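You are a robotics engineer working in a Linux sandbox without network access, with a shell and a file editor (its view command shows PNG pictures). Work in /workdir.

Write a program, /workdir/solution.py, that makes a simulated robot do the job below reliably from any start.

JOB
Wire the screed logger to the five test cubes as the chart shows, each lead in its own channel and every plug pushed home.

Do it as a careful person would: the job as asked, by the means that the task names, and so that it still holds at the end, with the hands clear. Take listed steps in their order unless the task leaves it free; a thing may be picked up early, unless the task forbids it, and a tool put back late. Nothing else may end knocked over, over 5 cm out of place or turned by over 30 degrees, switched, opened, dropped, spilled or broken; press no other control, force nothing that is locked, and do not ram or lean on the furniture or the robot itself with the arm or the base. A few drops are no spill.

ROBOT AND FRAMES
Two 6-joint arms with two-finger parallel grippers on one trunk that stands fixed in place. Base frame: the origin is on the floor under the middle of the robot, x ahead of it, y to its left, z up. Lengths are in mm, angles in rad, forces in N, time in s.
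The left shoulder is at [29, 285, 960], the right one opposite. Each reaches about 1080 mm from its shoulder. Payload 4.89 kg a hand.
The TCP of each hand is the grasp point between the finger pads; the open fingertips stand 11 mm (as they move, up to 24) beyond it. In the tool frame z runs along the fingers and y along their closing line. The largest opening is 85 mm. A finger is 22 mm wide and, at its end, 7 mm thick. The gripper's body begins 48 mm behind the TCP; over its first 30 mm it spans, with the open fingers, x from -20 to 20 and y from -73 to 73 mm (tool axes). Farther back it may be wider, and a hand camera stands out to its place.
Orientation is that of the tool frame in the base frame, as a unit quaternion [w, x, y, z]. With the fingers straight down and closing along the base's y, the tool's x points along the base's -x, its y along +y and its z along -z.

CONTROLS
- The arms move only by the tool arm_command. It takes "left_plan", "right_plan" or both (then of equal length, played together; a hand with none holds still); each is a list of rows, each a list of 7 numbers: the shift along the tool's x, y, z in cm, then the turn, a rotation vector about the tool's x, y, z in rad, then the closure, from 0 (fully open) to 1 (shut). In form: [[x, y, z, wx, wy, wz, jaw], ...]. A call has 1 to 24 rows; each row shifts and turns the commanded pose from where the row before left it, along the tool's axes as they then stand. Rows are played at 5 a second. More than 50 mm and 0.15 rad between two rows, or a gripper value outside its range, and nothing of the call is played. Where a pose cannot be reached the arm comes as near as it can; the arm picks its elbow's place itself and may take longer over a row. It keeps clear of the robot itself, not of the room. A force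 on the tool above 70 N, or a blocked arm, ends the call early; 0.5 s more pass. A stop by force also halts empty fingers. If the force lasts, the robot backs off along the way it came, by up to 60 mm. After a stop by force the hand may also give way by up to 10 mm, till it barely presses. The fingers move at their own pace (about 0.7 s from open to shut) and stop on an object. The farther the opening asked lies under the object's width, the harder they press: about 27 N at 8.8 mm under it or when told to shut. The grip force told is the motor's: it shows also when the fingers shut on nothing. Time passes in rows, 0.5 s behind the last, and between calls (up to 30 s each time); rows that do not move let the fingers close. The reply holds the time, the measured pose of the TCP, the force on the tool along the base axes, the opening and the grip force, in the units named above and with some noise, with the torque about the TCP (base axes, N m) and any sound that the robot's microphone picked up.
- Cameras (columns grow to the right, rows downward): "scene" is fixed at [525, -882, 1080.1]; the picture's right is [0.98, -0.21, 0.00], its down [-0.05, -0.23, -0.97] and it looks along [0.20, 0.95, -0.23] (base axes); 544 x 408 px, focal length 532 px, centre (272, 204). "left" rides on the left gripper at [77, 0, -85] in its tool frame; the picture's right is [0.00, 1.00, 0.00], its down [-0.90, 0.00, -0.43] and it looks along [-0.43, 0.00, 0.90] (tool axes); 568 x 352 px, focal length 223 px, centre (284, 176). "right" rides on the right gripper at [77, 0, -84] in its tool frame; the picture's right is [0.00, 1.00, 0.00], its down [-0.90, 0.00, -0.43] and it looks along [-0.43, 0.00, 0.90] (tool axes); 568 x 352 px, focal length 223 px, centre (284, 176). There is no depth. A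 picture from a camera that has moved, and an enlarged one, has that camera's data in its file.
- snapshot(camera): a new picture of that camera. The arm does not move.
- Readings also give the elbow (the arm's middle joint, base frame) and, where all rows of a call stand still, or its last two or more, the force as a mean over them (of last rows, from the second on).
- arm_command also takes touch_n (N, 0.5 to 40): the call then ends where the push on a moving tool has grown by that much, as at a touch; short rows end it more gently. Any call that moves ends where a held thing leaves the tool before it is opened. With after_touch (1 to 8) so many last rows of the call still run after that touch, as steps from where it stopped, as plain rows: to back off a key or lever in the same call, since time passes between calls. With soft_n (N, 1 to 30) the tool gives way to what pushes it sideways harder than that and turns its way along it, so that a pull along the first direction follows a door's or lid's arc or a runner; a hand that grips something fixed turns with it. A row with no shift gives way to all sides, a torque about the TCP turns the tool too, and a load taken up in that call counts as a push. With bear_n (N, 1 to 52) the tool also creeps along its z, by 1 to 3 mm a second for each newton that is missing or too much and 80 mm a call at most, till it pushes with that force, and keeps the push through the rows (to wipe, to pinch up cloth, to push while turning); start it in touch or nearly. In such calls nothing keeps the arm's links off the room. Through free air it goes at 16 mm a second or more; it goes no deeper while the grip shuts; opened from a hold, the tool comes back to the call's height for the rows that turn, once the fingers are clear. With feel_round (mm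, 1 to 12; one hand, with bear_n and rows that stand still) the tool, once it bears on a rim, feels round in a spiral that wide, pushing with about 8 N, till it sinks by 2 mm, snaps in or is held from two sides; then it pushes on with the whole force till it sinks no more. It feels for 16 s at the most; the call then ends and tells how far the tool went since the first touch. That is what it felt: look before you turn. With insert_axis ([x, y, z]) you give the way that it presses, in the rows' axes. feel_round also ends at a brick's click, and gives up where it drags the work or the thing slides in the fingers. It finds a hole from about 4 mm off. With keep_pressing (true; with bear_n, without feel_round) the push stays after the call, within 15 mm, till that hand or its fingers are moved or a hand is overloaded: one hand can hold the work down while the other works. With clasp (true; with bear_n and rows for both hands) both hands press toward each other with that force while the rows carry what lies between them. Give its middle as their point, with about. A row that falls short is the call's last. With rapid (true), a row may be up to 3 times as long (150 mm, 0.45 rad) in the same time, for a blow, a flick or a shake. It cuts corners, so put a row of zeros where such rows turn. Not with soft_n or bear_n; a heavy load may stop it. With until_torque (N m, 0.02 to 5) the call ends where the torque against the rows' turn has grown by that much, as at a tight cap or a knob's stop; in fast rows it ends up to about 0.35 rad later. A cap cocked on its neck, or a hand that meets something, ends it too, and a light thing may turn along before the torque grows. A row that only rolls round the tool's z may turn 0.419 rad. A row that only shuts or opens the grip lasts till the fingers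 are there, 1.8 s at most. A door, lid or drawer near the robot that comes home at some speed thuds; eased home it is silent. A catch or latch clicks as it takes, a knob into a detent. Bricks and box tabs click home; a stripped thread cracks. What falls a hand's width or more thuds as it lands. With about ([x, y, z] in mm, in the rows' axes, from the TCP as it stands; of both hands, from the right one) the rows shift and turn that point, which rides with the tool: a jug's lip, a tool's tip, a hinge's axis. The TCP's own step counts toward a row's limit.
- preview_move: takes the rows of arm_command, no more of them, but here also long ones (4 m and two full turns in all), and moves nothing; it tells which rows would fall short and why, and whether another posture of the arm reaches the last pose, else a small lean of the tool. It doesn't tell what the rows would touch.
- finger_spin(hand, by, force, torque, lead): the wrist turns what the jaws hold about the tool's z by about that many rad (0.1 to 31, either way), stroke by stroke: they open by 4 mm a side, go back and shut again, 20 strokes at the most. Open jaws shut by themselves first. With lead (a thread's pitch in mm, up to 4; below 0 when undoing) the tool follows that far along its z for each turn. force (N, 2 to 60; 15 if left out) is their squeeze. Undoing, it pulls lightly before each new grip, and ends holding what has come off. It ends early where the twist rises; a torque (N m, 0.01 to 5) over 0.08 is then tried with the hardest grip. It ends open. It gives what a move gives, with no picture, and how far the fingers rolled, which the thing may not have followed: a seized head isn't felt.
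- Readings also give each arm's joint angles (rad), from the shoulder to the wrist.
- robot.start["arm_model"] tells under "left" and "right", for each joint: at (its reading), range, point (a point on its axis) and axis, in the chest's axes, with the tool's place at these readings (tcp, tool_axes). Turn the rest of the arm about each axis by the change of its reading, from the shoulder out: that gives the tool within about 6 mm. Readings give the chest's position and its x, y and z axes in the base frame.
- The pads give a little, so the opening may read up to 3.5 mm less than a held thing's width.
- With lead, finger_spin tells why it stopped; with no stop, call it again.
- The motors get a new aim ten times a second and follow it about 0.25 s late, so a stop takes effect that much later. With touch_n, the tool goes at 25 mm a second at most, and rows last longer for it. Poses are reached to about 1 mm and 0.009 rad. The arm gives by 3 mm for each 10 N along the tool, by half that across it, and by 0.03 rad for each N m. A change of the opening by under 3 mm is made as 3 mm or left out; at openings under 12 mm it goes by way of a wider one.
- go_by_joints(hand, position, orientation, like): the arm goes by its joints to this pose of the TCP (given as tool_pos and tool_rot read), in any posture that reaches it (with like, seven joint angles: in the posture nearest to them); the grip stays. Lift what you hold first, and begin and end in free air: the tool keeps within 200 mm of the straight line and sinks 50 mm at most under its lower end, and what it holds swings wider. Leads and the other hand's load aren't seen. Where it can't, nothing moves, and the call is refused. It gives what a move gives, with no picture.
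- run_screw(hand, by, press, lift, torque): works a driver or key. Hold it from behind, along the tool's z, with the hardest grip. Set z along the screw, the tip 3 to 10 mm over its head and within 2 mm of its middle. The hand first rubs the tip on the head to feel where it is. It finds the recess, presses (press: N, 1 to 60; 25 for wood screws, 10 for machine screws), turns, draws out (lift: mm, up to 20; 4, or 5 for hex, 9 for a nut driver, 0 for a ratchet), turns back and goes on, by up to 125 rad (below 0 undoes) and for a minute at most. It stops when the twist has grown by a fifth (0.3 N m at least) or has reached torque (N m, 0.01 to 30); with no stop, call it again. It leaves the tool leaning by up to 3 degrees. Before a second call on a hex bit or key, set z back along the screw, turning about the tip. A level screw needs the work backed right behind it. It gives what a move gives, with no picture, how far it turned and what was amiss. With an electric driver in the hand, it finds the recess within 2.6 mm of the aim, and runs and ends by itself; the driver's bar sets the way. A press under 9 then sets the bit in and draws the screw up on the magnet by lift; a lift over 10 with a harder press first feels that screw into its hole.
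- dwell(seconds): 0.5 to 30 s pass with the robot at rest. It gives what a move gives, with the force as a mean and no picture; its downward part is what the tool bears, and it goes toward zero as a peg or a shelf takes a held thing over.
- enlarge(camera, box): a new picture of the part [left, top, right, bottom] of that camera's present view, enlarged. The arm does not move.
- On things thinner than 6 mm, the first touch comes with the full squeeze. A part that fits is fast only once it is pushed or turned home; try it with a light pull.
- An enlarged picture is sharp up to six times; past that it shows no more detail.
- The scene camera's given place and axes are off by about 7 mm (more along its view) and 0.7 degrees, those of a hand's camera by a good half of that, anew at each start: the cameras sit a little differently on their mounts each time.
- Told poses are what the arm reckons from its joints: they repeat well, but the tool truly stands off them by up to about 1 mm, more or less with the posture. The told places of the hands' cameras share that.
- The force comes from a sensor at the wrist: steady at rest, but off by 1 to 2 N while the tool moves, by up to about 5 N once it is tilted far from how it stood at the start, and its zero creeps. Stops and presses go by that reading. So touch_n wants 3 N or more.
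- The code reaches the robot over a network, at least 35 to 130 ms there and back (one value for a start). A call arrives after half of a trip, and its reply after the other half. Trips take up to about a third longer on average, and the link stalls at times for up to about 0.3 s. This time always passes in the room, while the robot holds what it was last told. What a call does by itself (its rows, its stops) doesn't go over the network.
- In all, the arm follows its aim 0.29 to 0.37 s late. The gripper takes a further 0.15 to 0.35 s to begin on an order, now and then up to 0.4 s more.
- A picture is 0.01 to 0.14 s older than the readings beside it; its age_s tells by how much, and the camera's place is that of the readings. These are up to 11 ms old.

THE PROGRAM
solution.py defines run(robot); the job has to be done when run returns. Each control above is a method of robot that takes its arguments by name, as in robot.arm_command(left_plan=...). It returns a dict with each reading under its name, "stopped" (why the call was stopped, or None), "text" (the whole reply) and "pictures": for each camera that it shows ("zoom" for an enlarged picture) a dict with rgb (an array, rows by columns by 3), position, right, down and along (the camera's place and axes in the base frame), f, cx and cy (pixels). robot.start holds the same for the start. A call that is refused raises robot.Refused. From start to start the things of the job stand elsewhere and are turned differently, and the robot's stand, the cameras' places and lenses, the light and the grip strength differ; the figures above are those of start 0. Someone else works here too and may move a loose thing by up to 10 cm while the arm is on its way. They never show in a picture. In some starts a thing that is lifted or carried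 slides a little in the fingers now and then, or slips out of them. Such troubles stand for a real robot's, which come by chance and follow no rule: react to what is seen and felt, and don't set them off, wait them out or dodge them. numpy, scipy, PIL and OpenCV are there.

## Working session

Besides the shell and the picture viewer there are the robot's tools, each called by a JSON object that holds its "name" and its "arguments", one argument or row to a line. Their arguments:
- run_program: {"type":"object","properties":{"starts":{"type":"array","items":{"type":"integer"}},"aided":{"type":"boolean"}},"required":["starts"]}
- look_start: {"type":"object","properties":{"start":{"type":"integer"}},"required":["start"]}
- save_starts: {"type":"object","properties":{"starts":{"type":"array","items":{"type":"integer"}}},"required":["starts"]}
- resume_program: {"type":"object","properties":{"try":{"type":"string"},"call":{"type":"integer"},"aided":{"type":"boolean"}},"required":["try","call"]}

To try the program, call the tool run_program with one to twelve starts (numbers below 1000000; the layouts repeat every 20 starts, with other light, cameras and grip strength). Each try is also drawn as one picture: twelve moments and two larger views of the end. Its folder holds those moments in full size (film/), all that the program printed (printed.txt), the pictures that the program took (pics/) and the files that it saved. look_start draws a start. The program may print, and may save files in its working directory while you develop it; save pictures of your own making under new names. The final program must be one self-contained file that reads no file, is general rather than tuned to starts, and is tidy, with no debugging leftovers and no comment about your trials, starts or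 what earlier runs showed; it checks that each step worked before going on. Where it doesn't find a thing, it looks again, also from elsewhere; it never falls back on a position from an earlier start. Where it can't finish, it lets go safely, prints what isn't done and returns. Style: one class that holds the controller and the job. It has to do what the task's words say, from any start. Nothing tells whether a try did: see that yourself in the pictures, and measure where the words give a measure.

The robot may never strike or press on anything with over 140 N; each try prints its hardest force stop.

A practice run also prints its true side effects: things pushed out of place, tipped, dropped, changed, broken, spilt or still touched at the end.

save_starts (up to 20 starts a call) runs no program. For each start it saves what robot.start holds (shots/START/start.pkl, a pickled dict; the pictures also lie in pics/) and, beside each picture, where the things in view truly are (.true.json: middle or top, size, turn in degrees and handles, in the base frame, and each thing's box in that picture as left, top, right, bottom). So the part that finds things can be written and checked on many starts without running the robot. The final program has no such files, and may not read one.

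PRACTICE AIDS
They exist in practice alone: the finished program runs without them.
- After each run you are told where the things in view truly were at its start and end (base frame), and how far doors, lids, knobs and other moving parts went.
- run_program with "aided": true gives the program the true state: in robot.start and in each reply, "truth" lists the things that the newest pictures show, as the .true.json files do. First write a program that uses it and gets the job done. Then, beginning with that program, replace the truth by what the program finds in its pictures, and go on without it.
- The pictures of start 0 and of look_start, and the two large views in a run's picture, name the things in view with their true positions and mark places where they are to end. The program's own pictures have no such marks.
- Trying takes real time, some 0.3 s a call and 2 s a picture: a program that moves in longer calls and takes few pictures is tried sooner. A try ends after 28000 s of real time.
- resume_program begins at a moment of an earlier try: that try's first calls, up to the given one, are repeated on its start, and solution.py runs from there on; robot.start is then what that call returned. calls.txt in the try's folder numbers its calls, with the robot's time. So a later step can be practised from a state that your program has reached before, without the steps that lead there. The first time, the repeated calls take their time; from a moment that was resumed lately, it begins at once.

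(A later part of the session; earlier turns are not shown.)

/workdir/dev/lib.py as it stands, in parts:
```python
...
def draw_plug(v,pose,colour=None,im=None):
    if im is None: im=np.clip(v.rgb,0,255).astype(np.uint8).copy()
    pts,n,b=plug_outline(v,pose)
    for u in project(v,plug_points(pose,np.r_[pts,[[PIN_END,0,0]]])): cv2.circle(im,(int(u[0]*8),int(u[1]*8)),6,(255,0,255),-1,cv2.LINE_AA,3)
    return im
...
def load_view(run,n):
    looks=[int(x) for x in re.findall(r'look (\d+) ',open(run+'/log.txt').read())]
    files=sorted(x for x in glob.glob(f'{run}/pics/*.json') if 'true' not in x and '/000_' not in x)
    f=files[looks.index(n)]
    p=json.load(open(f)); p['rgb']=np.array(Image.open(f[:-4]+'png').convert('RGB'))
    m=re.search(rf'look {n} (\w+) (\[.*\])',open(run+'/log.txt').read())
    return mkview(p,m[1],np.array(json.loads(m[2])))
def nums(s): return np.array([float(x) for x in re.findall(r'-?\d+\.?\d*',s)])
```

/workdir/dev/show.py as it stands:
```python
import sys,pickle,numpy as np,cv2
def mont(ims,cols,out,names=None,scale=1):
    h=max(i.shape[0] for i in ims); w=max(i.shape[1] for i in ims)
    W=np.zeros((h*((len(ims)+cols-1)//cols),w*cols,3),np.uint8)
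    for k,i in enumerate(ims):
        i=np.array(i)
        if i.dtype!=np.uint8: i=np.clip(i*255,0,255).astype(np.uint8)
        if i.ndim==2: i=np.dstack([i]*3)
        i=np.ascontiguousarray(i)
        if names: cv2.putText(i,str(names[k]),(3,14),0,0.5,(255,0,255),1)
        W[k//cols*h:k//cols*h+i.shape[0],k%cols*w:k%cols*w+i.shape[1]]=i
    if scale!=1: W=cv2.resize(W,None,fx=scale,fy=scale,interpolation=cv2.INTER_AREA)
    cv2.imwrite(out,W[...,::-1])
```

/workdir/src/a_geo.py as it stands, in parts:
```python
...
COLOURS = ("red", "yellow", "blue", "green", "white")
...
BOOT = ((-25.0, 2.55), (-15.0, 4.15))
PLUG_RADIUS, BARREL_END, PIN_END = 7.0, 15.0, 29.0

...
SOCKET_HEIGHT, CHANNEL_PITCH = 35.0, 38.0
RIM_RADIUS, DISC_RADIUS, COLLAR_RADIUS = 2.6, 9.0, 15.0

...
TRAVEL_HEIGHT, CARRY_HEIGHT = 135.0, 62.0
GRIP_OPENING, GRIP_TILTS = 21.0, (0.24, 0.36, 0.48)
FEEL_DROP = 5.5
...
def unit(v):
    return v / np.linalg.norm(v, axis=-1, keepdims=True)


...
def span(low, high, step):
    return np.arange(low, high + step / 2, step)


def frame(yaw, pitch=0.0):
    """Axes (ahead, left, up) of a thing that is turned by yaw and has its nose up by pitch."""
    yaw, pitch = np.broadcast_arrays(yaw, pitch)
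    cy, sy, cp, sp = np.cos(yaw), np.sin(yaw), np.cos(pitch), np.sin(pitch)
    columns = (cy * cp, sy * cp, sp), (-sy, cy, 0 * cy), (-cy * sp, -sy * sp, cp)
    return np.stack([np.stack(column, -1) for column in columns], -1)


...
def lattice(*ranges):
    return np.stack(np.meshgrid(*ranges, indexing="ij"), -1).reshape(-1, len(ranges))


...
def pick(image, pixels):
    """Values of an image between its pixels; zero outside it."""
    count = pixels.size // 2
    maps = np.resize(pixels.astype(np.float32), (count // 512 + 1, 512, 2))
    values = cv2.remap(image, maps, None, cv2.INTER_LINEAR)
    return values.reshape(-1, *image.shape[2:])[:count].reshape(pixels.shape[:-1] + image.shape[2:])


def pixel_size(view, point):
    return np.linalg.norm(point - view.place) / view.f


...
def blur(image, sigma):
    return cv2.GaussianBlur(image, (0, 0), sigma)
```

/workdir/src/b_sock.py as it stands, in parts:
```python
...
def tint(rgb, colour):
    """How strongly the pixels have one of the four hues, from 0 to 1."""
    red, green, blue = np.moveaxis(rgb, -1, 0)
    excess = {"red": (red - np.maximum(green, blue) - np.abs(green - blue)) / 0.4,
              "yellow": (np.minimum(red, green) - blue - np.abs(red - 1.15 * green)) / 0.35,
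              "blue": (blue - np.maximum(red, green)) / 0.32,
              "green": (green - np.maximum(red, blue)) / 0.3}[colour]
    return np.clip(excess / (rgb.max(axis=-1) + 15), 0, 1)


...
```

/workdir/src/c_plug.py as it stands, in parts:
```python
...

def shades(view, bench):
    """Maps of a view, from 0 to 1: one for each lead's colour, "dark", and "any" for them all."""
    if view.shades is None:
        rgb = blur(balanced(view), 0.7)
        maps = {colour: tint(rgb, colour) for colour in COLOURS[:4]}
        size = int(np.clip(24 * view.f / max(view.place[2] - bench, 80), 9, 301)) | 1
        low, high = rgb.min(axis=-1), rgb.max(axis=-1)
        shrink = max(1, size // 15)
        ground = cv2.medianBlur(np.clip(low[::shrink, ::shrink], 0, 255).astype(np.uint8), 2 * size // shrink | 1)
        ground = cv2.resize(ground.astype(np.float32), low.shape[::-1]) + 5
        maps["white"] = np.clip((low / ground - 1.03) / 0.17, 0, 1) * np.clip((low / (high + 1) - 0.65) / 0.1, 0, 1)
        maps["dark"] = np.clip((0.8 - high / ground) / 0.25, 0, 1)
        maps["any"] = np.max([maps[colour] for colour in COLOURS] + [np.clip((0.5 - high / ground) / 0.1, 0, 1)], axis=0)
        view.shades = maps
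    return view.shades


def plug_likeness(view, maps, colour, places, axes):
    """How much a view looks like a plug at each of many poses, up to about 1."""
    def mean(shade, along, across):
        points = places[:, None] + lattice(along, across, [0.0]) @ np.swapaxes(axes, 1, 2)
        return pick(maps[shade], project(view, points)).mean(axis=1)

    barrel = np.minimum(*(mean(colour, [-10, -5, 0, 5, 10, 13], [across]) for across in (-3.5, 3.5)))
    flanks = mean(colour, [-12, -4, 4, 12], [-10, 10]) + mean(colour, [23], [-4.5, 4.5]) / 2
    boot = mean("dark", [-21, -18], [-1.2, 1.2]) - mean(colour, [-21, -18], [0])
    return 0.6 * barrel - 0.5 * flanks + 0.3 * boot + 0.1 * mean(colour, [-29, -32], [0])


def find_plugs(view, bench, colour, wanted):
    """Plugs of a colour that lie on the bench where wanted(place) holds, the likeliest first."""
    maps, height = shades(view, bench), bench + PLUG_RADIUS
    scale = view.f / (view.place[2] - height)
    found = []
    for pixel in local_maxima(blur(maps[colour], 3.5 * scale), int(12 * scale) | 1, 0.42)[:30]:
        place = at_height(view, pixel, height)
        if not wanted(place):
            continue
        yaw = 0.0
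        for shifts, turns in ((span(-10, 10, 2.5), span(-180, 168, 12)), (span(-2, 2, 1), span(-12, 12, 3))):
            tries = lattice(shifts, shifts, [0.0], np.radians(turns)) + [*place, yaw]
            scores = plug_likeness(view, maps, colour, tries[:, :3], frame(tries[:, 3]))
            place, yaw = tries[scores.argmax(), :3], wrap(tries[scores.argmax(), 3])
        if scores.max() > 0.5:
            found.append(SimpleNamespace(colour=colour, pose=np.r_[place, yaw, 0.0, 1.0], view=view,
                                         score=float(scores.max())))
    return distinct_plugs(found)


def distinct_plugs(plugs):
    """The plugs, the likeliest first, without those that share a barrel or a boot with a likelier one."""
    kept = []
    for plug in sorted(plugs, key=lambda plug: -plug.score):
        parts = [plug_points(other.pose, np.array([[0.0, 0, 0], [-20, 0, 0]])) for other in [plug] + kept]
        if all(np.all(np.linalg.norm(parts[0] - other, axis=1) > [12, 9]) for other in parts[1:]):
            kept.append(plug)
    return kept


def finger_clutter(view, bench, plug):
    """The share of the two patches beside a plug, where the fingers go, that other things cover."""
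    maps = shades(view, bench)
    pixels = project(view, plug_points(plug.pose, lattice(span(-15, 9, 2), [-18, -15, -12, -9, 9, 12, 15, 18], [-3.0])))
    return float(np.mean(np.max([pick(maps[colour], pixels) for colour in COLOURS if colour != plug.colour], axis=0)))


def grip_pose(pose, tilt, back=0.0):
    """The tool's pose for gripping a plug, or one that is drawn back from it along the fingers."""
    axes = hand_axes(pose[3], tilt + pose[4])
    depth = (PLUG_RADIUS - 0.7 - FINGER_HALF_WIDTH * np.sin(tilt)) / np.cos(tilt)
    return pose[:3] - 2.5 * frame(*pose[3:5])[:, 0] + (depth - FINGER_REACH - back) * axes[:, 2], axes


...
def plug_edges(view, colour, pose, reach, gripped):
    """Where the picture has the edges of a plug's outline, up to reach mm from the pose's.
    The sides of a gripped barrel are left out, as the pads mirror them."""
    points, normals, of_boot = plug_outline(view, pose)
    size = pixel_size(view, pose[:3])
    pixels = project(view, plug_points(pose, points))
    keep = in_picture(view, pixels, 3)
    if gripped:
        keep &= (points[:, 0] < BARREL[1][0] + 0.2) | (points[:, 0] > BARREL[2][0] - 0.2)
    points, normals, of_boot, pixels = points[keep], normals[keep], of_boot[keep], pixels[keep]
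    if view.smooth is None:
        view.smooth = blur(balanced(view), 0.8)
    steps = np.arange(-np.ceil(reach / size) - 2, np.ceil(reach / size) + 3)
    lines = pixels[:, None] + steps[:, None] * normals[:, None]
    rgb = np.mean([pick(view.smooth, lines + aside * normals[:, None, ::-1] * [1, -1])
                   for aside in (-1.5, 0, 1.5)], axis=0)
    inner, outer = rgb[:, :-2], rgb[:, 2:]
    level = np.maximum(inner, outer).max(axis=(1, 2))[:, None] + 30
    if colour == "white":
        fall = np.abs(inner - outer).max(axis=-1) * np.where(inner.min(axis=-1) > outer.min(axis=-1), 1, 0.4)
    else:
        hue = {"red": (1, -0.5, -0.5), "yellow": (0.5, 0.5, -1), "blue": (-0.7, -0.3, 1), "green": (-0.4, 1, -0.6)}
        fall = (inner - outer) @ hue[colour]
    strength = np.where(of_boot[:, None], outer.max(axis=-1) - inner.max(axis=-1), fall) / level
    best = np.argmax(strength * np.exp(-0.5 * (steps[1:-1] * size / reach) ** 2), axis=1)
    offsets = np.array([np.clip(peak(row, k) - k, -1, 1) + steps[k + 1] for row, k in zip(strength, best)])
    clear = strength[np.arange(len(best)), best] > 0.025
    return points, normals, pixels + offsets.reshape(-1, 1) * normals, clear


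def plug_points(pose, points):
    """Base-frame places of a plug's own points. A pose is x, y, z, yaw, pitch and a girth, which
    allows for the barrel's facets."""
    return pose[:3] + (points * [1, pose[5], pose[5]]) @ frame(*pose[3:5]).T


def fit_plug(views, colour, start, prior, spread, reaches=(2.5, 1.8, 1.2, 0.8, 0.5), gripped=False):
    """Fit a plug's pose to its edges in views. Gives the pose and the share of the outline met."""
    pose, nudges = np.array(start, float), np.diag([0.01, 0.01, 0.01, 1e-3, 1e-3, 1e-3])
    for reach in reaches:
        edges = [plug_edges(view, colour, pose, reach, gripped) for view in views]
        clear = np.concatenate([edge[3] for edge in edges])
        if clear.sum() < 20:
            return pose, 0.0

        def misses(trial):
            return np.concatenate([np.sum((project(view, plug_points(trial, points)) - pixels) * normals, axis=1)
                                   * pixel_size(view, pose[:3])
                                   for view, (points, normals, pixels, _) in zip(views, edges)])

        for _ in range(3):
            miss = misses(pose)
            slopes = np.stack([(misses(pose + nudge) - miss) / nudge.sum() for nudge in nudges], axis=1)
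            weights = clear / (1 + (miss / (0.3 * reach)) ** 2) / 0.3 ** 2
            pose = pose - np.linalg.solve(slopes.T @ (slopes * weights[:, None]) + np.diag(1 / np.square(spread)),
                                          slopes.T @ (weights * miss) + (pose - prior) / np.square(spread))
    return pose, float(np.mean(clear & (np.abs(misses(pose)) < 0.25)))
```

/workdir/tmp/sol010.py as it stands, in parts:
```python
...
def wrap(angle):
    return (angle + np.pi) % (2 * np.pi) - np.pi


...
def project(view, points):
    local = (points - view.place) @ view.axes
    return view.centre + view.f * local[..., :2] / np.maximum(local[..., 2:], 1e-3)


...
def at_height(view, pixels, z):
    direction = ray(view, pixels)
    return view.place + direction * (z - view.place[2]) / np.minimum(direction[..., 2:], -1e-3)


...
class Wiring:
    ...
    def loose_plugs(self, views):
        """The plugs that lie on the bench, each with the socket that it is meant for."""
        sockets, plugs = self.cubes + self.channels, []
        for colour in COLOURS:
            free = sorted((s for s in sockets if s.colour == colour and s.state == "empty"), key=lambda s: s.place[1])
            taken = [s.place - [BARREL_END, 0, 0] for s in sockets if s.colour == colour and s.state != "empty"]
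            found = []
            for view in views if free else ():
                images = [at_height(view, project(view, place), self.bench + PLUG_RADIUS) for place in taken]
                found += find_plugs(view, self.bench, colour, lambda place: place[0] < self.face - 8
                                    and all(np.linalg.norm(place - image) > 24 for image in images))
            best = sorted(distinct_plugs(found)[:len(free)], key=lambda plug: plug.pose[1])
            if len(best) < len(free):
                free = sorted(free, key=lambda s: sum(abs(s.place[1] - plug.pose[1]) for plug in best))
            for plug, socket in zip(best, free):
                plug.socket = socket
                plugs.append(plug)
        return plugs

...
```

```bash
cd /workdir && cp -r src tmp/src010 && python - <<'E'
import re
def sub(f,a,b,n=1):
    s=open(f).read(); assert s.count(a)>=1,(f,a); open(f,'w').write(s.replace(a,b) if n==0 else s.replace(a,b,n))
sub('src/b_sock.py','''"yellow": (np.minimum(red, green) - blue - np.abs(red - 1.15 * green)) / 0.35,''',
 '''"yellow": (np.minimum(red, green) - blue - np.abs(red - np.clip(red, green, 1.2 * green))) / 0.35,''')
sub('src/c_plug.py','''        maps = {colour: tint(rgb, colour) for colour in COLOURS[:4]}
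        size = int(np.clip(24 * view.f / max(view.place[2] - bench, 80), 9, 301)) | 1
        low, high = rgb.min(axis=-1), rgb.max(axis=-1)
''','''        low, high = rgb.min(axis=-1), rgb.max(axis=-1)
        glare = np.clip((high - 190) / 30, 0, 1)
        maps = {colour: np.clip((1 + 2.5 * glare) * tint(rgb, colour) - 0.3 * glare, 0, 1) for colour in COLOURS[:4]}
        maps["hued"] = np.max(list(maps.values()), axis=0)
        size = int(np.clip(24 * view.f / max(view.place[2] - bench, 80), 9, 301)) | 1
''')
sub('src/c_plug.py','''        maps["any"] = np.max([maps[colour] for colour in COLOURS] + [np.clip((0.5 - high / ground) / 0.1, 0, 1)], axis=0)
''','')
sub('src/c_plug.py','''        maps["hued"] = np.max(list(maps.values()), axis=0)
''','')
sub('src/c_plug.py','''one for each lead's colour, "dark", and "any" for them all.''','''one for each lead's colour, and "dark" for the boots.''')
sub('src/c_plug.py','''        fall = (inner - outer) @ hue[colour]
''','''        fall = np.maximum(inner @ hue[colour], -0.05 * level) - np.maximum(outer @ hue[colour], -0.05 * level)
''')
E
cat > dev/t8.py <<'E'
from lib import *
D=pickle.load(open('/workdir/tmp/near.pkl','rb')); R=[]; ims=[]
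for run,col,looks,coarse,true,met0 in D:
    above,behind=[load_view(run,n) for n in looks]; bench=coarse[2]-7
    found=find_plugs(above,bench,col,lambda p:np.linalg.norm(p-coarse[:3])<25)
    if not found: print('none',run,col,looks); continue
    f=found[0].pose
    pose,m1=fit_plug([above],col,f,f,[20,20,2,.5,.05,.03])
    fits=[]
    for rise in (0,3,6,10):
        start=np.r_[at_height(above,project(above,pose[:3]),bench+7+rise),pose[3:]]
        fits.append(fit_plug([above,behind],col,start,pose,[20,20,5,.5,.1,.03]))
    pose,met=max(fits,key=lambda f:f[1])
    e=np.r_[pose[:3]-true[:3],np.degrees(wrap(pose[3]-np.radians(true[3])))]
    R.append((found[0].score,met,*e))
    if met<0.75 or np.abs(e).max()>2.5 or met0<0.6: print(run[-6:],col,looks,round(found[0].score,2),f[:2]-true[:2],round(met,2),met0,e,round(pose[5],2))
print(np.percentile(R,[0,5,50,95,100],axis=0).T)
E
cd dev && time python t8.py
```

```text
none /workdir/runs/010_start1 white [86, 88]
none /workdir/runs/010_start1 white [118, 120]
none /workdir/runs/010_start1 blue [149, 151]
none /workdir/runs/010_start1 blue [180, 182]
none /workdir/runs/010_start1 green [251, 253]
none /workdir/runs/010_start1 green [287, 289]
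none /workdir/runs/010_start1 red [321, 323]
none /workdir/runs/010_start1 red [357, 359]
start2 green [207, 209] 0.98 [ 2.44 -0.24] 0.64 0.65 [-0.08 -1.92  2.59 -0.34] 1.01
start3 white [82, 84] 0.95 [-4.26 -1.15] 0.61 0.61 [-0.85 -0.78  0.15 -0.47] 1.03
start3 green [300, 302] 1.0 [ 3.76 -1.28] 0.89 0.53 [ 0.36 -0.75 -0.15 -0.5 ] 1.02
start3 yellow [315, 317] 0.96 [-1.26  0.14] 0.77 0.19 [ 0.15 -0.03 -0.67 -0.17] 1.02
start3 yellow [330, 332] 0.9 [-2.67  1.81] 0.93 0.35 [-0.15  0.42 -0.24 -0.13] 1.02
start4 white [89, 91] 1.0 [-1.32 -1.68] 0.63 0.63 [-0.45 -0.67  0.88  0.28] 1.02
start4 white [120, 122] 1.0 [-1.68  0.18] 0.66 0.66 [ 0.5  -1.14  0.57  0.47] 1.02
start4 red [220, 222] 0.99 [ 0.86 -0.09] 0.62 0.62 [-0.65 -0.13  0.71  0.12] 1.01
start4 blue [687, 689] 0.87 [ 2.   -3.08] 0.59 0.59 [ 0.12 -0.47  0.39 -0.1 ] 1.01
start5 green [158, 160] 1.0 [0.9  1.26] 0.69 0.69 [ 0.02  1.22  1.04 -0.47] 1.02
start5 green [190, 192] 0.99 [3.15 0.16] 0.62 0.62 [0.29 1.72 1.75 0.29] 1.01
start5 blue [220, 222] 0.98 [-0.58 -0.13] 0.66 0.66 [-0.87 -0.47  1.56  0.2 ] 1.02
start5 red [302, 304] 0.94 [0.42 0.85] 0.62 0.62 [-0.26  1.89  1.46  0.49] 1.01
start5 red [352, 354] 0.94 [2.93 0.09] 0.7 0.69 [-0.01  1.16  1.48  0.19] 1.01
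start6 red [150, 152] 0.99 [-0.11 -1.48] 0.62 0.62 [-0.68 -2.54 -0.22  0.14] 1.02
start8 yellow [335, 337] 0.77 [-1.45  1.87] 0.9 0.18 [ 0.49  0.24 -0.21  0.39] 1.03
start8 yellow [365, 367] 0.88 [-0.44  2.66] 0.97 0.4 [0.48 0.71 0.48 0.32] 1.02
none /workdir/runs/010_start9 white [93, 95]
none /workdir/runs/010_start9 white [124, 126]
none /workdir/runs/010_start9 blue [155, 157]
none /workdir/runs/010_start9 blue [186, 188]
none /workdir/runs/010_start9 green [202, 204]
start9 green [232, 234] 0.87 [ -8.65 -15.49] 0.54 0.97 [ -7.95 -10.71   5.77  46.91] 0.97
start9 yellow [327, 329] 0.85 [ 4.65 12.67] 0.73 0.89 [ 4.41 11.57  0.71 -9.44] 0.96
none /workdir/runs/010_start9 red [406, 408]
none /workdir/runs/010_start9 red [427, 429]
none /workdir/runs/010_start9 red [463, 465]
none /workdir/runs/010_start9 red [484, 486]
start9 red [711, 714] 0.76 [-10.06   7.2 ] 0.62 0.4 [-5.63  5.95  0.53 10.12] 1.0
[[  0.76   0.88   0.99   1.     1.  ]
 [  0.54   0.62   0.92   0.98   0.98]
 [ -7.95  -1.21  -0.09   1.38   4.41]
 [-10.71  -2.01  -0.53   1.64  11.57]
 [ -0.67  -0.38   0.57   1.76   5.77]
 [ -9.44  -0.76  -0.02   0.66  46.91]]
real	0m25.562s
user	0m24.484s
sys	0m0.415s
```

```bash
cd /workdir && for s in 1 5 9; do grep -c '   look' runs/010_start$s/log.txt; ls runs/010_start$s/pics/*.png | wc -l; ls runs/010_start$s/pics/*.png | sed -n '1,6p' | xargs -n1 basename | tr '\n' ' '; done; du -sh runs
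```

```text
187
190
000_left.png 000_right.png 000_scene.png 002_left.png 004_right.png 009_left.png 141
144
000_left.png 000_right.png 000_scene.png 002_left.png 004_right.png 009_left.png 202
205
000_left.png 000_right.png 000_scene.png 002_left.png 004_right.png 009_left.png 861M	runs
```

```bash
cd /workdir/dev && python - <<'E'
s=open('lib.py').read()
s=s.replace("files=sorted(x for x in glob.glob(f'{run}/pics/*.json') if 'true' not in x and '/000_' not in x)","files=sorted((x for x in glob.glob(f'{run}/pics/*.json') if 'true' not in x and '/000_' not in x),key=lambda x:int(x.split('/')[-1].split('_')[0]))")
s=s.replace("[abc]_*","[a-d]_*")
open('lib.py','w').write(s)
E
mv ../src/d_job.py ../src/e_job.py; python t8.py | grep -v -E 'start[2-68]'
```

```text
start1 red [357, 359] 0.98 [ 0.08 -0.8 ] 0.73 0.72 [-0.67 -0.7  -0.1  -0.26] 1.01
start9 red [406, 408] 0.8 [ 0.86 -2.71] 0.58 0.58 [ 0.32 -0.73  2.16 12.64] 1.01
start9 red [427, 429] 0.9 [-0.56 -0.07] 0.74 0.74 [  -0.72    1.15    2.34 -165.31] 1.01
start9 red [463, 465] 0.7 [-6.47  1.14] 0.55 0.56 [-1.1   0.99  0.31 15.7 ] 1.01
start9 red [484, 486] 0.76 [-5.12  1.79] 0.66 0.66 [-0.68  0.67  0.12 16.51] 1.0
start9 red [711, 714] 0.89 [ 6.09 -1.41] 0.41 0.4 [ 2.72  0.62 -0.51 18.56] 1.02
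[[   0.7     0.87    0.99    1.      1.  ]
 [   0.41    0.62    0.92    0.98    0.98]
 [  -1.59   -1.     -0.06    1.5     2.72]
 [  -2.54   -1.92   -0.38    1.27    1.89]
 [  -1.62   -0.67    0.36    1.75    2.59]
 [-165.31   -0.5     0.04    0.68   18.56]]
```

```bash
cd /workdir && python - <<'E'
def sub(f,a,b,n=1):
    s=open(f).read(); assert s.count(a)>=1,(f,a); open(f,'w').write(s.replace(a,b) if n==0 else s.replace(a,b,n))
s=open('src/c_plug.py').read()
a=s.index('def plug_likeness'); b=s.index('def find_plugs')
s=s[:a]+'''def plug_likeness(view, bench, colour, poses):
    """How much a view looks like a plug at each of many poses, up to about 1. Allows for the
    parts that other leads may hide."""
    maps, axes = shades(view, bench), np.swapaxes(frame(poses[:, 3]), 1, 2)

    def mean(shade, along, across):
        return pick(maps[shade], project(view, poses[:, None, :3] + lattice(along, across, [0.0]) @ axes)).mean(axis=1)

    def shown(shade, along, across):
        return mean(shade, along, across) / np.maximum(1 - mean("not " + colour, along, across), 0.6)

    barrel = np.minimum(*(shown(colour, [-10, -5, 0, 5, 10, 13], [across]) for across in (-3.5, 3.5)))
    flanks = mean(colour, [-12, -4, 4, 12], [-10, 10]) + mean(colour, [23], [-4.5, 4.5]) / 2
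    boot = shown("dark", [-21, -18], [-1.2, 1.2]) - mean(colour, [-21, -18], [0])
    return 0.6 * np.minimum(barrel, 1) - 0.5 * flanks + 0.3 * np.minimum(boot, 1) + 0.1 * mean(colour, [-29, -32], [0])


'''+s[b:]
a=s.index('def finger_clutter'); b=s.index('def grip_pose')
s=s[:a]+s[b:]
open('src/c_plug.py','w').write(s)
sub('src/c_plug.py','scores = plug_likeness(view, maps, colour, tries[:, :3], frame(tries[:, 3]))','scores = plug_likeness(view, bench, colour, tries)')
sub('src/c_plug.py','''        view.shades = maps
''','''        for colour in COLOURS:
            maps["not " + colour] = np.max([maps[other] for other in COLOURS if other != colour], axis=0)
        view.shades = maps
''')
sub('src/c_plug.py','''one for each lead's colour, and "dark" for the boots.''','''for each lead's colour, for all but that one, and "dark".''')
sub('src/c_plug.py','| 1, 0.42)[:30]','| 1, 0.38)[:30]')
sub('src/c_plug.py','if scores.max() > 0.5:','if scores.max() > 0.4:')
sub('src/c_plug.py','''            found.append(SimpleNamespace(colour=colour, pose=np.r_[place, yaw, 0.0, 1.0], view=view,
                                         score=float(scores.max())))''','''            found.append(SimpleNamespace(colour=colour, pose=level(place, yaw), score=float(scores.max())))''')
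sub('src/c_plug.py','pose[:3] - 2.5 * frame','pose[:3] - GRIP_SETBACK * frame')
sub('src/c_plug.py','level = np.maximum(inner, outer)','light = np.maximum(inner, outer)')
sub('src/c_plug.py','-0.05 * level','-0.05 * light',0)
sub('src/c_plug.py','fall) / level','fall) / light')
s=open('src/c_plug.py').read()
a=s.index('def plug_points'); b=s.index('def fit_plug')
s=s[:a]+s[b:]
s=s.replace('def shades(','''def level(place, yaw=0.0):
    """The pose of a level plug. A pose is x, y, z, yaw, pitch and a girth, which allows for the
    barrel's facets."""
    return np.r_[place[:3], yaw, 0.0, 1.0]


def plug_points(pose, points):
    """Base-frame places of a plug's own points."""
    return pose[:3] + np.multiply(points, [1, pose[5], pose[5]]) @ frame(*pose[3:5]).T


def shades(''',1)
s=s.replace('np.array([[0.0, 0, 0], [-20, 0, 0]])','[[0, 0, 0], [-20, 0, 0]]')
open('src/c_plug.py','w').write(s)
sub('src/a_geo.py','GRIP_OPENING, GRIP_TILTS = 21.0, (0.24, 0.36, 0.48)','GRIP_OPENING, GRIP_SETBACK, GRIP_TILTS = 21.0, 4.0, (0.24, 0.36, 0.48)')
sub('src/a_geo.py','PLUG_RADIUS, BARREL_END, PIN_END = 7.0, 15.0, 29.0','PLUG_RADIUS, BARREL_END, PIN_END, CORD_RADIUS = 7.0, 15.0, 29.0, 2.0')
sub('src/a_geo.py','RIM_RADIUS, DISC_RADIUS, COLLAR_RADIUS = 2.6, 9.0, 15.0','RIM_RADIUS, RIM_HEIGHT, DISC_RADIUS, COLLAR_RADIUS = 2.6, 0.6, 9.0, 15.0')
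open('src/d_cord.py','w').write('''# ---------------------------------------------------------------- cords

def clutter(view, bench, pose, shade, nearest):
    """The share of the two patches beside a pose, where the fingers go, that has a shade."""
    across = np.linspace(nearest, 18, 6)
    points = plug_points(pose, lattice(span(-15, 9, 2), np.r_[across, -across], [-2.0]))
    return float(pick(shades(view, bench)[shade], project(view, points)).mean())


def finger_clutter(view, bench, pose, colour, radius=PLUG_RADIUS):
    """How much the cords are in the way of a grip on a plug, or on a cord, of a colour."""
    return clutter(view, bench, pose, "not " + colour, radius + 1) + clutter(view, bench, pose, colour, radius + 4)


def cord_shape(one, other):
    """About where a slack cord lies between two plugs that point ahead."""
    gap = other[1] - one[1]
    reach, splay = max(200 - 0.4 * abs(gap), 60), np.clip(1.6 * (215 - abs(gap)), 0, 150) * np.sign(gap)
    ends = np.array([one[:2], other[:2]])
    first, last = ends + [BOOT[0][0], 0]
    t = np.linspace(0, 1, 60)[:, None]
    curve = ((1 - t) ** 3 * first + 3 * (1 - t) ** 2 * t * (first - [reach, splay])
             + 3 * (1 - t) * t ** 2 * (last - [reach, -splay]) + t ** 3 * last)
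    return np.r_[curve, ends]


def cover(cord, pose):
    """How likely a cord of that shape is to lie in the way of a grip on a plug, from 0 to 1."""
    barrel = plug_points(pose, [[-10, 0, 0], [0, 0, 0], [10, 0, 0]])[:, None, :2]
    return float(np.clip((33 - np.linalg.norm(barrel - cord, axis=-1).min()) / 14, 0, 1))


def trace_cord(view, bench, plug):
    """Follow a plug's cord away from its boot; gives a pose for every 6 mm of it."""
    shade = blur(shades(view, bench)[plug.colour], 1.2 / pixel_size(view, plug.pose[:3]))
    place, yaw = plug_points(plug.pose, [BOOT[0][0], 0, -3]), plug.pose[3] + np.pi
    kinks, bends = lattice(span(-0.5, 0.5, 0.1), span(-0.06, 0.06, 0.01)).T
    poses = []
    for _ in range(24):
        yaws = yaw + kinks[:, None] + bends[:, None] * span(2, 22, 2)
        arcs = place + np.cumsum(2 * frame(yaws)[..., 0], axis=1)
        scores = pick(shade, project(view, arcs)).mean(axis=1) - 0.3 * kinks ** 2 - 1.5 * np.abs(bends)
        best = scores.argmax()
        if scores[best] < 0.3:
            break
        place, yaw = arcs[best, 2], yaws[best, 2]
        poses.append(level(place, yaw))
    return poses


def trail(cord, plug, pull):
    """The pose that a plug comes to when the far end of its traced cord is pulled straight."""
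    chain = np.r_[np.array(cord)[::-1, :2], plug_points(plug.pose, [[-25, 0, 0], [20, 0, 0]])[:, :2]]
    links = np.linalg.norm(np.diff(chain, axis=0), axis=1)
    for _ in range(10):
        chain[0] += pull[:2] / 10
        for k, link in enumerate(links):
            chain[k + 1] = chain[k] + link * unit(chain[k + 1] - chain[k])
    ahead = unit(chain[-1] - chain[-2])
    return level(np.r_[chain[-2] + 25 * ahead, plug.pose[2]], np.arctan2(ahead[1], ahead[0]))
''')
E
cat > dev/t9.py <<'E'
from lib import *
# draw traces + predicted shapes on top views
ims=[]
for run,n,face in [('010_start1',412,837),('010_start5',294,838),('010_start5',325,838),('010_start5',248,838),('010_start9',287,888),('010_start9',319,888),('010_start9',182,888),('010_start9',350,888),('010_start3',74,888),('010_start9',224,888),('010_start1',348,837),('010_start8',74,888)]:
    run='/workdir/runs/'+run
    looks=[int(x) for x in re.findall(r'look (\d+) ',open(run+'/log.txt').read())]
    n=min(looks,key=lambda k:abs(k-n)); v=load_view(run,n); im=np.clip(v.rgb,0,255).astype(np.uint8).copy(); bench=739.7
    for col in COLOURS:
        t=time.time()
        for p in find_plugs(v,bench,col,lambda p:p[0]<face-45):
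            draw_plug(v,p.pose,im=im); tr=trace_cord(v,bench,p)
            for q in tr:
                c=finger_clutter(v,bench,q,col,2)
                u=project(v,q[:3]); cv2.circle(im,(int(u[0]*8),int(u[1]*8)),10,(0,255,255) if c<0.03 else (0,0,0),-1,cv2.LINE_AA,3)
            print(n,col,round(p.score,2),round(finger_clutter(v,bench,p.pose,col),2),len(tr),end=' | ')
    print()
    ims.append(im[::-1,::-1])
mont(ims,3,'/workdir/tmp/m.png')
E
cd dev && time python t9.py
```

```text
411 red 0.5 0.18 23 | 411 red 0.42 0.36 18 | 411 yellow 0.48 0.12 24 | 411 yellow 0.46 0.33 24 | 411 green 0.56 0.02 6 | 
293 red 0.99 0.23 24 | 293 red 0.99 0.03 17 | 293 red 0.64 0.03 24 | 293 red 0.57 0.14 8 | 293 red 0.57 0.03 24 | 293 red 0.47 0.52 0 | 293 red 0.45 0.17 24 | 293 yellow 0.89 0.35 24 | 293 yellow 0.7 0.01 24 | 293 yellow 0.66 0.03 24 | 293 yellow 0.58 0.21 24 | 293 green 0.63 0.37 21 | 293 green 0.55 0.29 21 | 293 white 0.44 0.29 0 | 
324 red 0.9 0.23 24 | 324 red 0.66 0.52 24 | 324 red 0.56 0.44 21 | 324 red 0.56 0.01 24 | 324 red 0.53 0.25 24 | 324 red 0.5 0.01 24 | 324 yellow 0.86 0.32 24 | 324 yellow 0.69 0.18 24 | 324 yellow 0.66 0.3 4 | 324 yellow 0.61 0.05 6 | 324 yellow 0.51 0.46 0 | 324 green 0.58 0.39 21 | 324 green 0.56 0.15 19 | 324 green 0.48 0.03 6 | 324 white 0.65 0.27 0 | 324 white 0.56 0.51 0 | 
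247 blue 0.89 0.22 24 | 247 blue 0.41 0.03 19 | 247 blue 0.41 0.01 24 | 247 white 0.44 0.02 24 | 247 white 0.43 0.01 24 | 247 white 0.4 0.11 0 | 
286 red 0.97 0.13 24 | 286 red 0.59 0.38 0 | 286 red 0.51 0.4 0 | 286 red 0.45 0.13 0 | 286 red 0.44 0.1 0 | 286 yellow 0.99 0.03 24 | 286 yellow 0.98 0.14 24 | 286 yellow 0.53 0.01 8 | 286 yellow 0.51 0.04 23 | 286 yellow 0.47 0.01 24 | 286 yellow 0.41 0.07 0 | 286 green 0.51 0.02 22 | 286 green 0.49 0.42 0 | 286 green 0.48 0.01 6 | 
318 red 0.97 0.12 24 | 318 red 0.65 0.15 7 | 318 red 0.57 0.09 24 | 318 red 0.51 0.4 0 | 318 red 0.47 0.05 24 | 318 red 0.44 0.15 0 | 318 yellow 0.99 0.02 24 | 318 yellow 0.63 0.17 24 | 318 yellow 0.56 0.01 24 | 318 green 0.49 0.44 0 | 318 green 0.48 0.01 6 | 318 green 0.47 0.02 23 | 318 white 0.47 0.21 0 | 
181 blue 0.79 0.2 24 | 181 blue 0.54 0.12 24 | 181 green 0.95 0.03 24 | 181 green 0.95 0.03 24 | 181 green 0.55 0.01 24 | 181 green 0.42 0.04 24 | 181 green 0.41 0.09 11 | 181 white 0.64 0.01 6 | 181 white 0.57 0.05 24 | 181 white 0.51 0.21 24 | 181 white 0.5 0.08 0 | 181 white 0.48 0.07 22 | 181 white 0.42 0.01 24 | 
349 red 0.85 0.46 24 | 349 red 0.53 0.17 7 | 349 red 0.41 0.04 10 | 349 yellow 0.64 0.1 9 | 349 yellow 0.62 0.08 6 | 349 yellow 0.61 0.42 0 | 349 yellow 0.5 0.24 0 | 349 yellow 0.41 0.51 24 | 349 green 0.54 0.76 0 | 
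73 red 0.95 0.01 24 | 73 red 0.93 0.01 24 | 73 red 0.43 0.11 0 | 73 yellow 0.95 0.01 14 | 73 yellow 0.88 0.02 12 | 73 yellow 0.54 0.0 8 | 73 green 0.91 0.02 24 | 73 green 0.87 0.03 24 | 73 green 0.45 0.16 24 | 
223 red 0.99 0.13 14 | 223 red 0.99 0.07 20 | 223 red 0.49 0.07 18 | 223 yellow 0.99 0.01 24 | 223 yellow 0.99 0.01 24 | 223 yellow 0.52 0.01 8 | 223 yellow 0.49 0.02 23 | 223 green 0.96 0.02 24 | 223 green 0.59 0.01 6 | 223 green 0.44 0.35 0 | 223 green 0.42 0.22 24 | 223 green 0.41 0.23 0 | 223 green 0.4 0.28 24 | 223 white 0.54 0.56 0 | 
348 green 0.57 0.12 6 | 348 white 0.54 0.03 6 | 
73 red 1.0 0.06 24 | 73 red 0.98 0.02 24 | 73 red 0.51 0.16 24 | 73 red 0.44 0.28 0 | 73 red 0.42 0.18 18 | 73 yellow 0.98 0.02 24 | 73 yellow 0.89 0.01 24 | 73 yellow 0.45 0.0 8 | 73 yellow 0.4 0.1 24 | 73 green 1.0 0.04 24 | 73 green 0.99 0.04 24 | 73 green 0.46 0.13 24 | 73 green 0.44 0.02 0 | 73 green 0.42 0.03 24 | 73 green 0.42 0.03 23 | 73 green 0.41 0.42 0 | 
real	0m6.495s
user	0m6.567s
sys	0m0.091s
```

View /workdir/tmp/m.png

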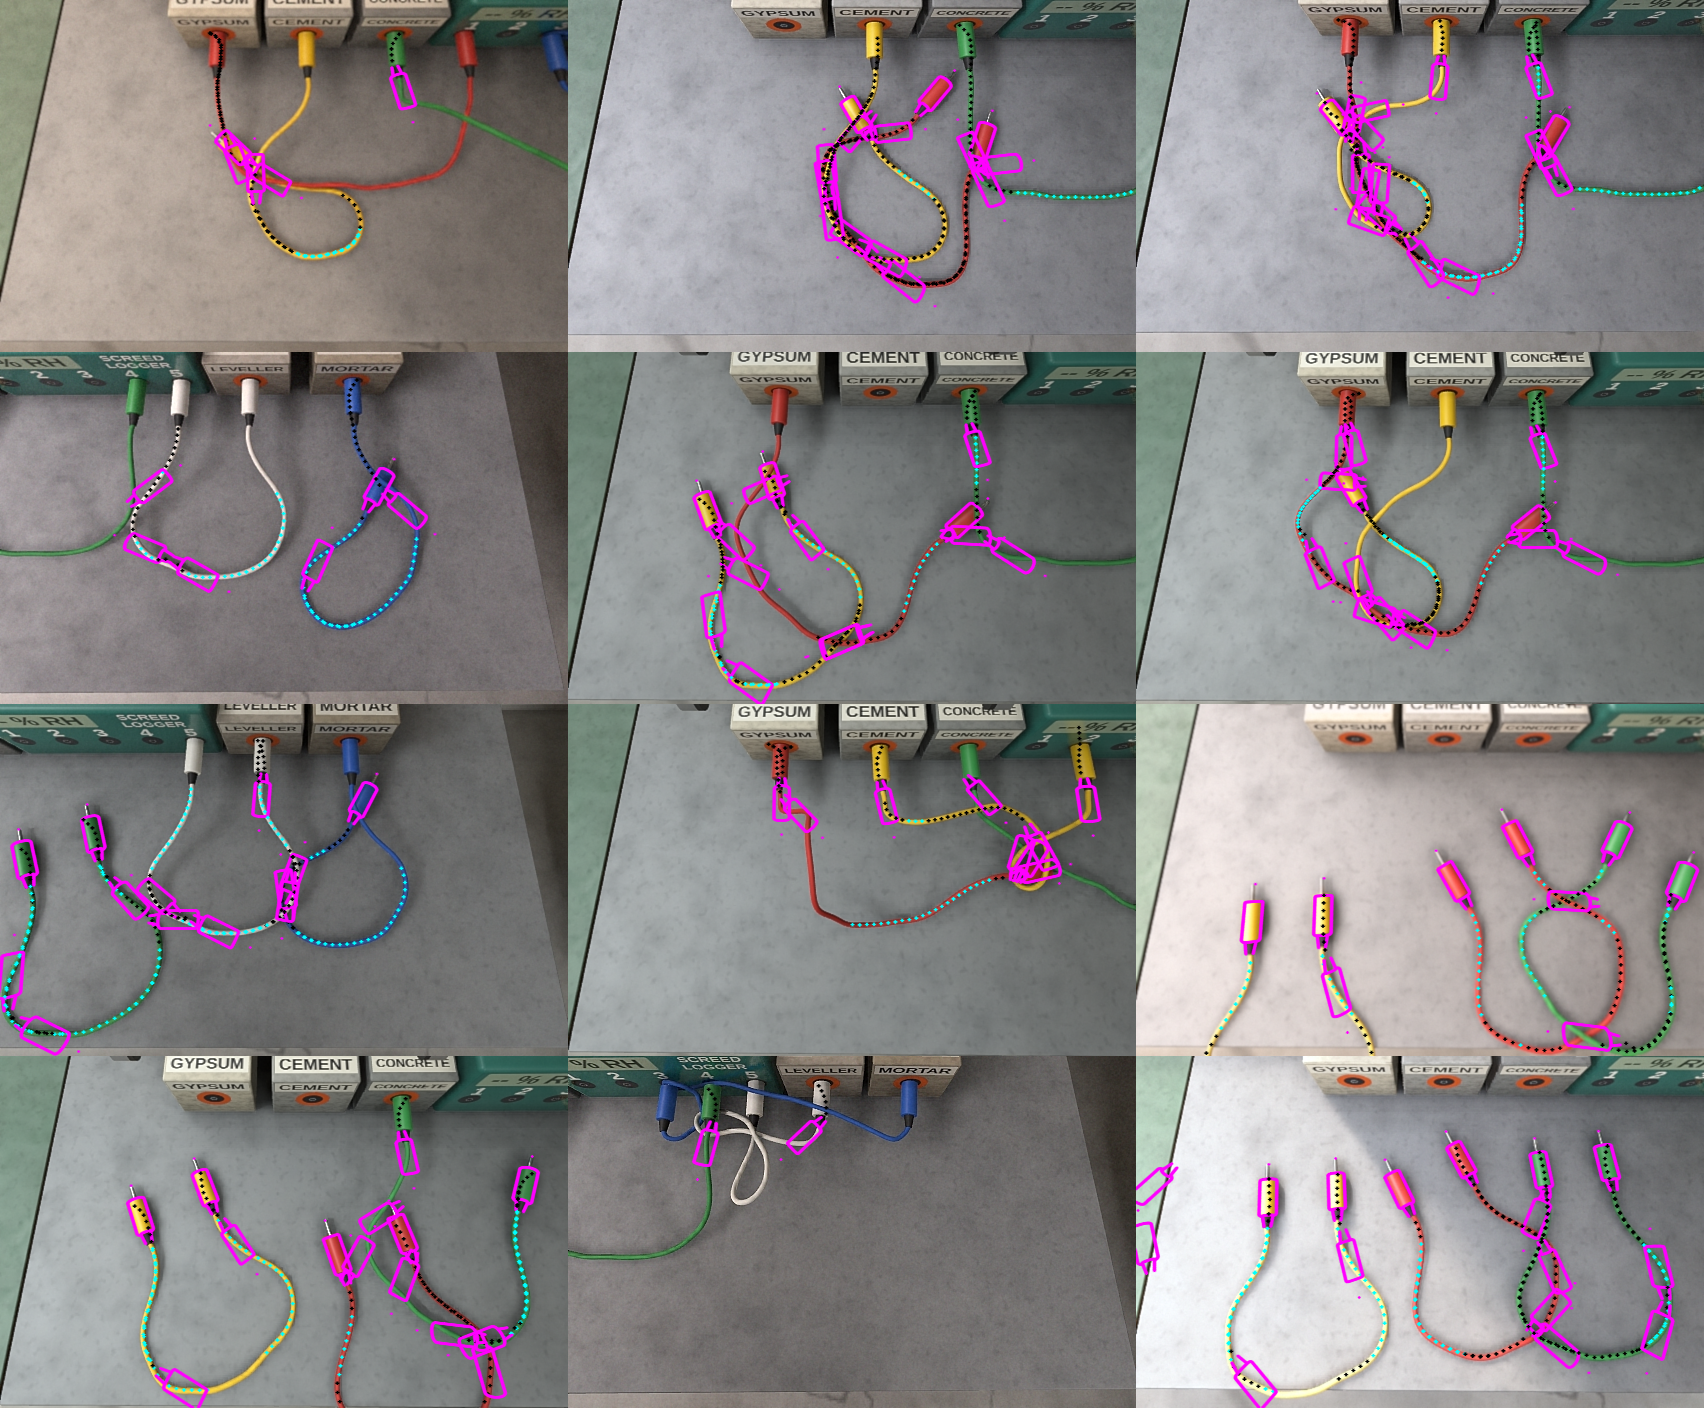

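```bash
cd /workdir && ls runs/010_start5/pics | sed -n '40,46p'; ls runs/010_start5 | grep -v jpg; ls runs/010_start5/film | head -4
```

```text
062_zoom.png
066_zoom.json
066_zoom.png
069_zoom.json
069_zoom.png
074_zoom.json
074_zoom.png
calls.txt
film
film.png
log.txt
pics
printed.txt
solution.py
00_0s.png
01_50s.png
02_97s.png
03_148s.png
```

```bash
cd /workdir && python - <<'E'
def sub(f,a,b,n=1):
    s=open(f).read(); assert s.count(a)>=1,(f,a); open(f,'w').write(s.replace(a,b) if n==0 else s.replace(a,b,n))
s=open('src/c_plug.py').read()
a=s.index('def plug_likeness'); b=s.index('def find_plugs')
s=s[:a]+'''def plug_likeness(view, bench, colour, poses):
    """How much a view looks like a plug at each of many poses, up to about 1. Allows for the
    parts that other leads may hide."""
    maps, axes = shades(view, bench), np.swapaxes(frame(poses[:, 3]), 1, 2)

    def sample(shade, along, across):
        return pick(maps[shade], project(view, poses[:, None, :3] + lattice(along, across, [0.0]) @ axes))

    def bare(shade, along, across):
        """For each point, how far it has neither the shade nor another lead over it."""
        return np.clip(1 - sample(shade, along, across) - 0.7 * sample("not " + colour, along, across), 0, 1)

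    along, across = span(-11, 12, 4.6), [-4.2, 0, 4.2]
    barrel = np.minimum(1 - 1.5 * bare(colour, along, across).mean(axis=1), 1.6 * sample(colour, along, across).mean(axis=1))
    boot = 1 - bare("dark", [-21, -18], [-1.2, 1.2]).mean(axis=1) - sample(colour, [-21, -18], [0]).mean(axis=1)
    flanks = sample(colour, [-12, -4, 4, 12], [-10, 10]).mean(axis=1) + sample(colour, [19, 24], [-4, 4]).mean(axis=1) / 2
    cord = sample(colour, [-29, -32], [0]).mean(axis=1)
    return np.maximum(barrel, 0) * (0.6 + 0.3 * boot + 0.1 * cord) - 0.4 * flanks


'''+s[b:]
open('src/c_plug.py','w').write(s)
sub('src/c_plug.py','np.clip((1 + 2.5 * glare) * tint(rgb, colour) - 0.3 * glare, 0, 1)','np.clip((1.25 + 2.5 * glare) * (tint(rgb, colour) - 0.1), 0, 1)')
sub('src/c_plug.py','(0.8 - high / ground) / 0.25','(0.7 - high / ground) / 0.25')
sub('src/c_plug.py','(low / ground - 1.03) / 0.17','(low / ground - 1.04) / 0.14')
sub('src/c_plug.py','if scores.max() > 0.4:','if scores.max() > 0.25:')
E
cat > dev/t10.py <<'E'
from lib import *
R=[]; ims=[]
for run in sorted(glob.glob('/workdir/runs/010_*')):
    L=open(run+'/log.txt').read().splitlines(); seen=set()
    c=[l for l in L if 'cal face' in l][0]; face,bench,y0=nums(c.split('face')[1])[:3]
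    ys=y0+np.array([295,215,135,-137,-220,76,38,0,-38,-76]); cols=[{c[0]:c for c in COLOURS}[k] for k in 'rygwbrybgw']
    for i,l in enumerate(L):
        if '] state' in l:
            st=l.split()[3]
            if st in seen: continue
            seen.add(st)
            looks=[int(x.split()[1]) for x in L[:i] if x.startswith('   look')][-8:]
            V=[v for v in (load_view(run,n) for n in looks) if abs(v.place[2]-bench-335)<10][-2:]
            for col in COLOURS:
                free=sum(s=='e' and c==col for s,c in zip(st,cols))
                if not free: continue
                F=[]
                for v in V:
                    I=[at_height(v,project(v,np.array([face-15,y,bench+35])),bench+7) for y,s,c in zip(ys,st,cols) if c==col and s!='e']
                    for p in find_plugs(v,bench,col,lambda p:p[0]<face-8 and all(np.linalg.norm(p-q)>24 for q in I)): p.v=v; F.append(p)
                F=distinct_plugs(F); sc=[p.score for p in F]+[0,0,0]
                R.append((sc[free-1],sc[free]))
                if sc[free-1]<0.72 or sc[free]>0.45:
                    print(run[-6:],looks[-1],col,free,np.array(sc[:free+2]))
                    if F and len(ims)<12:
                        v=F[min(free,len(F))-1].v; im=np.clip(v.rgb,0,255).astype(np.uint8).copy()
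                        for p in F[:free+1]: draw_plug(v,p.pose,im=im)
                        ims.append(im[::-1,::-1])
print(len(R),np.percentile(R,[0,5,50,95,100],axis=0).T)
mont(ims,3,'/workdir/tmp/m.png')
E
cd dev && time python t10.py
```

```text
start1 415 yellow 1 [0.65 0.57 0.43]
start2 171 red 1 [0.98 0.51 0.47]
start2 171 green 2 [1.   0.97 0.49 0.47]
start2 348 yellow 1 [0.96 0.45 0.44]
start3 234 yellow 2 [0.92 0.68 0.   0.  ]
start4 177 green 1 [0.92 0.5  0.47]
start4 246 red 1 [0.97 0.46 0.  ]
start4 307 blue 1 [0.46 0.32 0.28]
start4 339 blue 1 [0.47 0.32 0.27]
start4 568 blue 1 [0.46 0.31 0.  ]
start5 328 red 1 [0.91 0.52 0.34]
start5 328 yellow 1 [0.71 0.37 0.33]
start5 379 yellow 1 [0.83 0.49 0.47]
start8 171 blue 1 [0.98 0.82 0.  ]
start9 181 blue 1 [0.71 0.28 0.  ]
start9 227 blue 1 [0.69 0.29 0.  ]
start9 258 blue 1 [0.64 0.27 0.  ]
start9 290 blue 1 [0.69 0.32 0.  ]
start9 322 blue 1 [0.68 0.   0.  ]
start9 353 red 1 [0.69 0.3  0.  ]
start9 353 blue 1 [0.69 0.32 0.  ]
248 [[0.46 0.73 0.96 1.   1.  ]
 [0.   0.   0.   0.42 0.82]]
real	1m0.599s
user	1m0.102s
sys	0m0.298s
```

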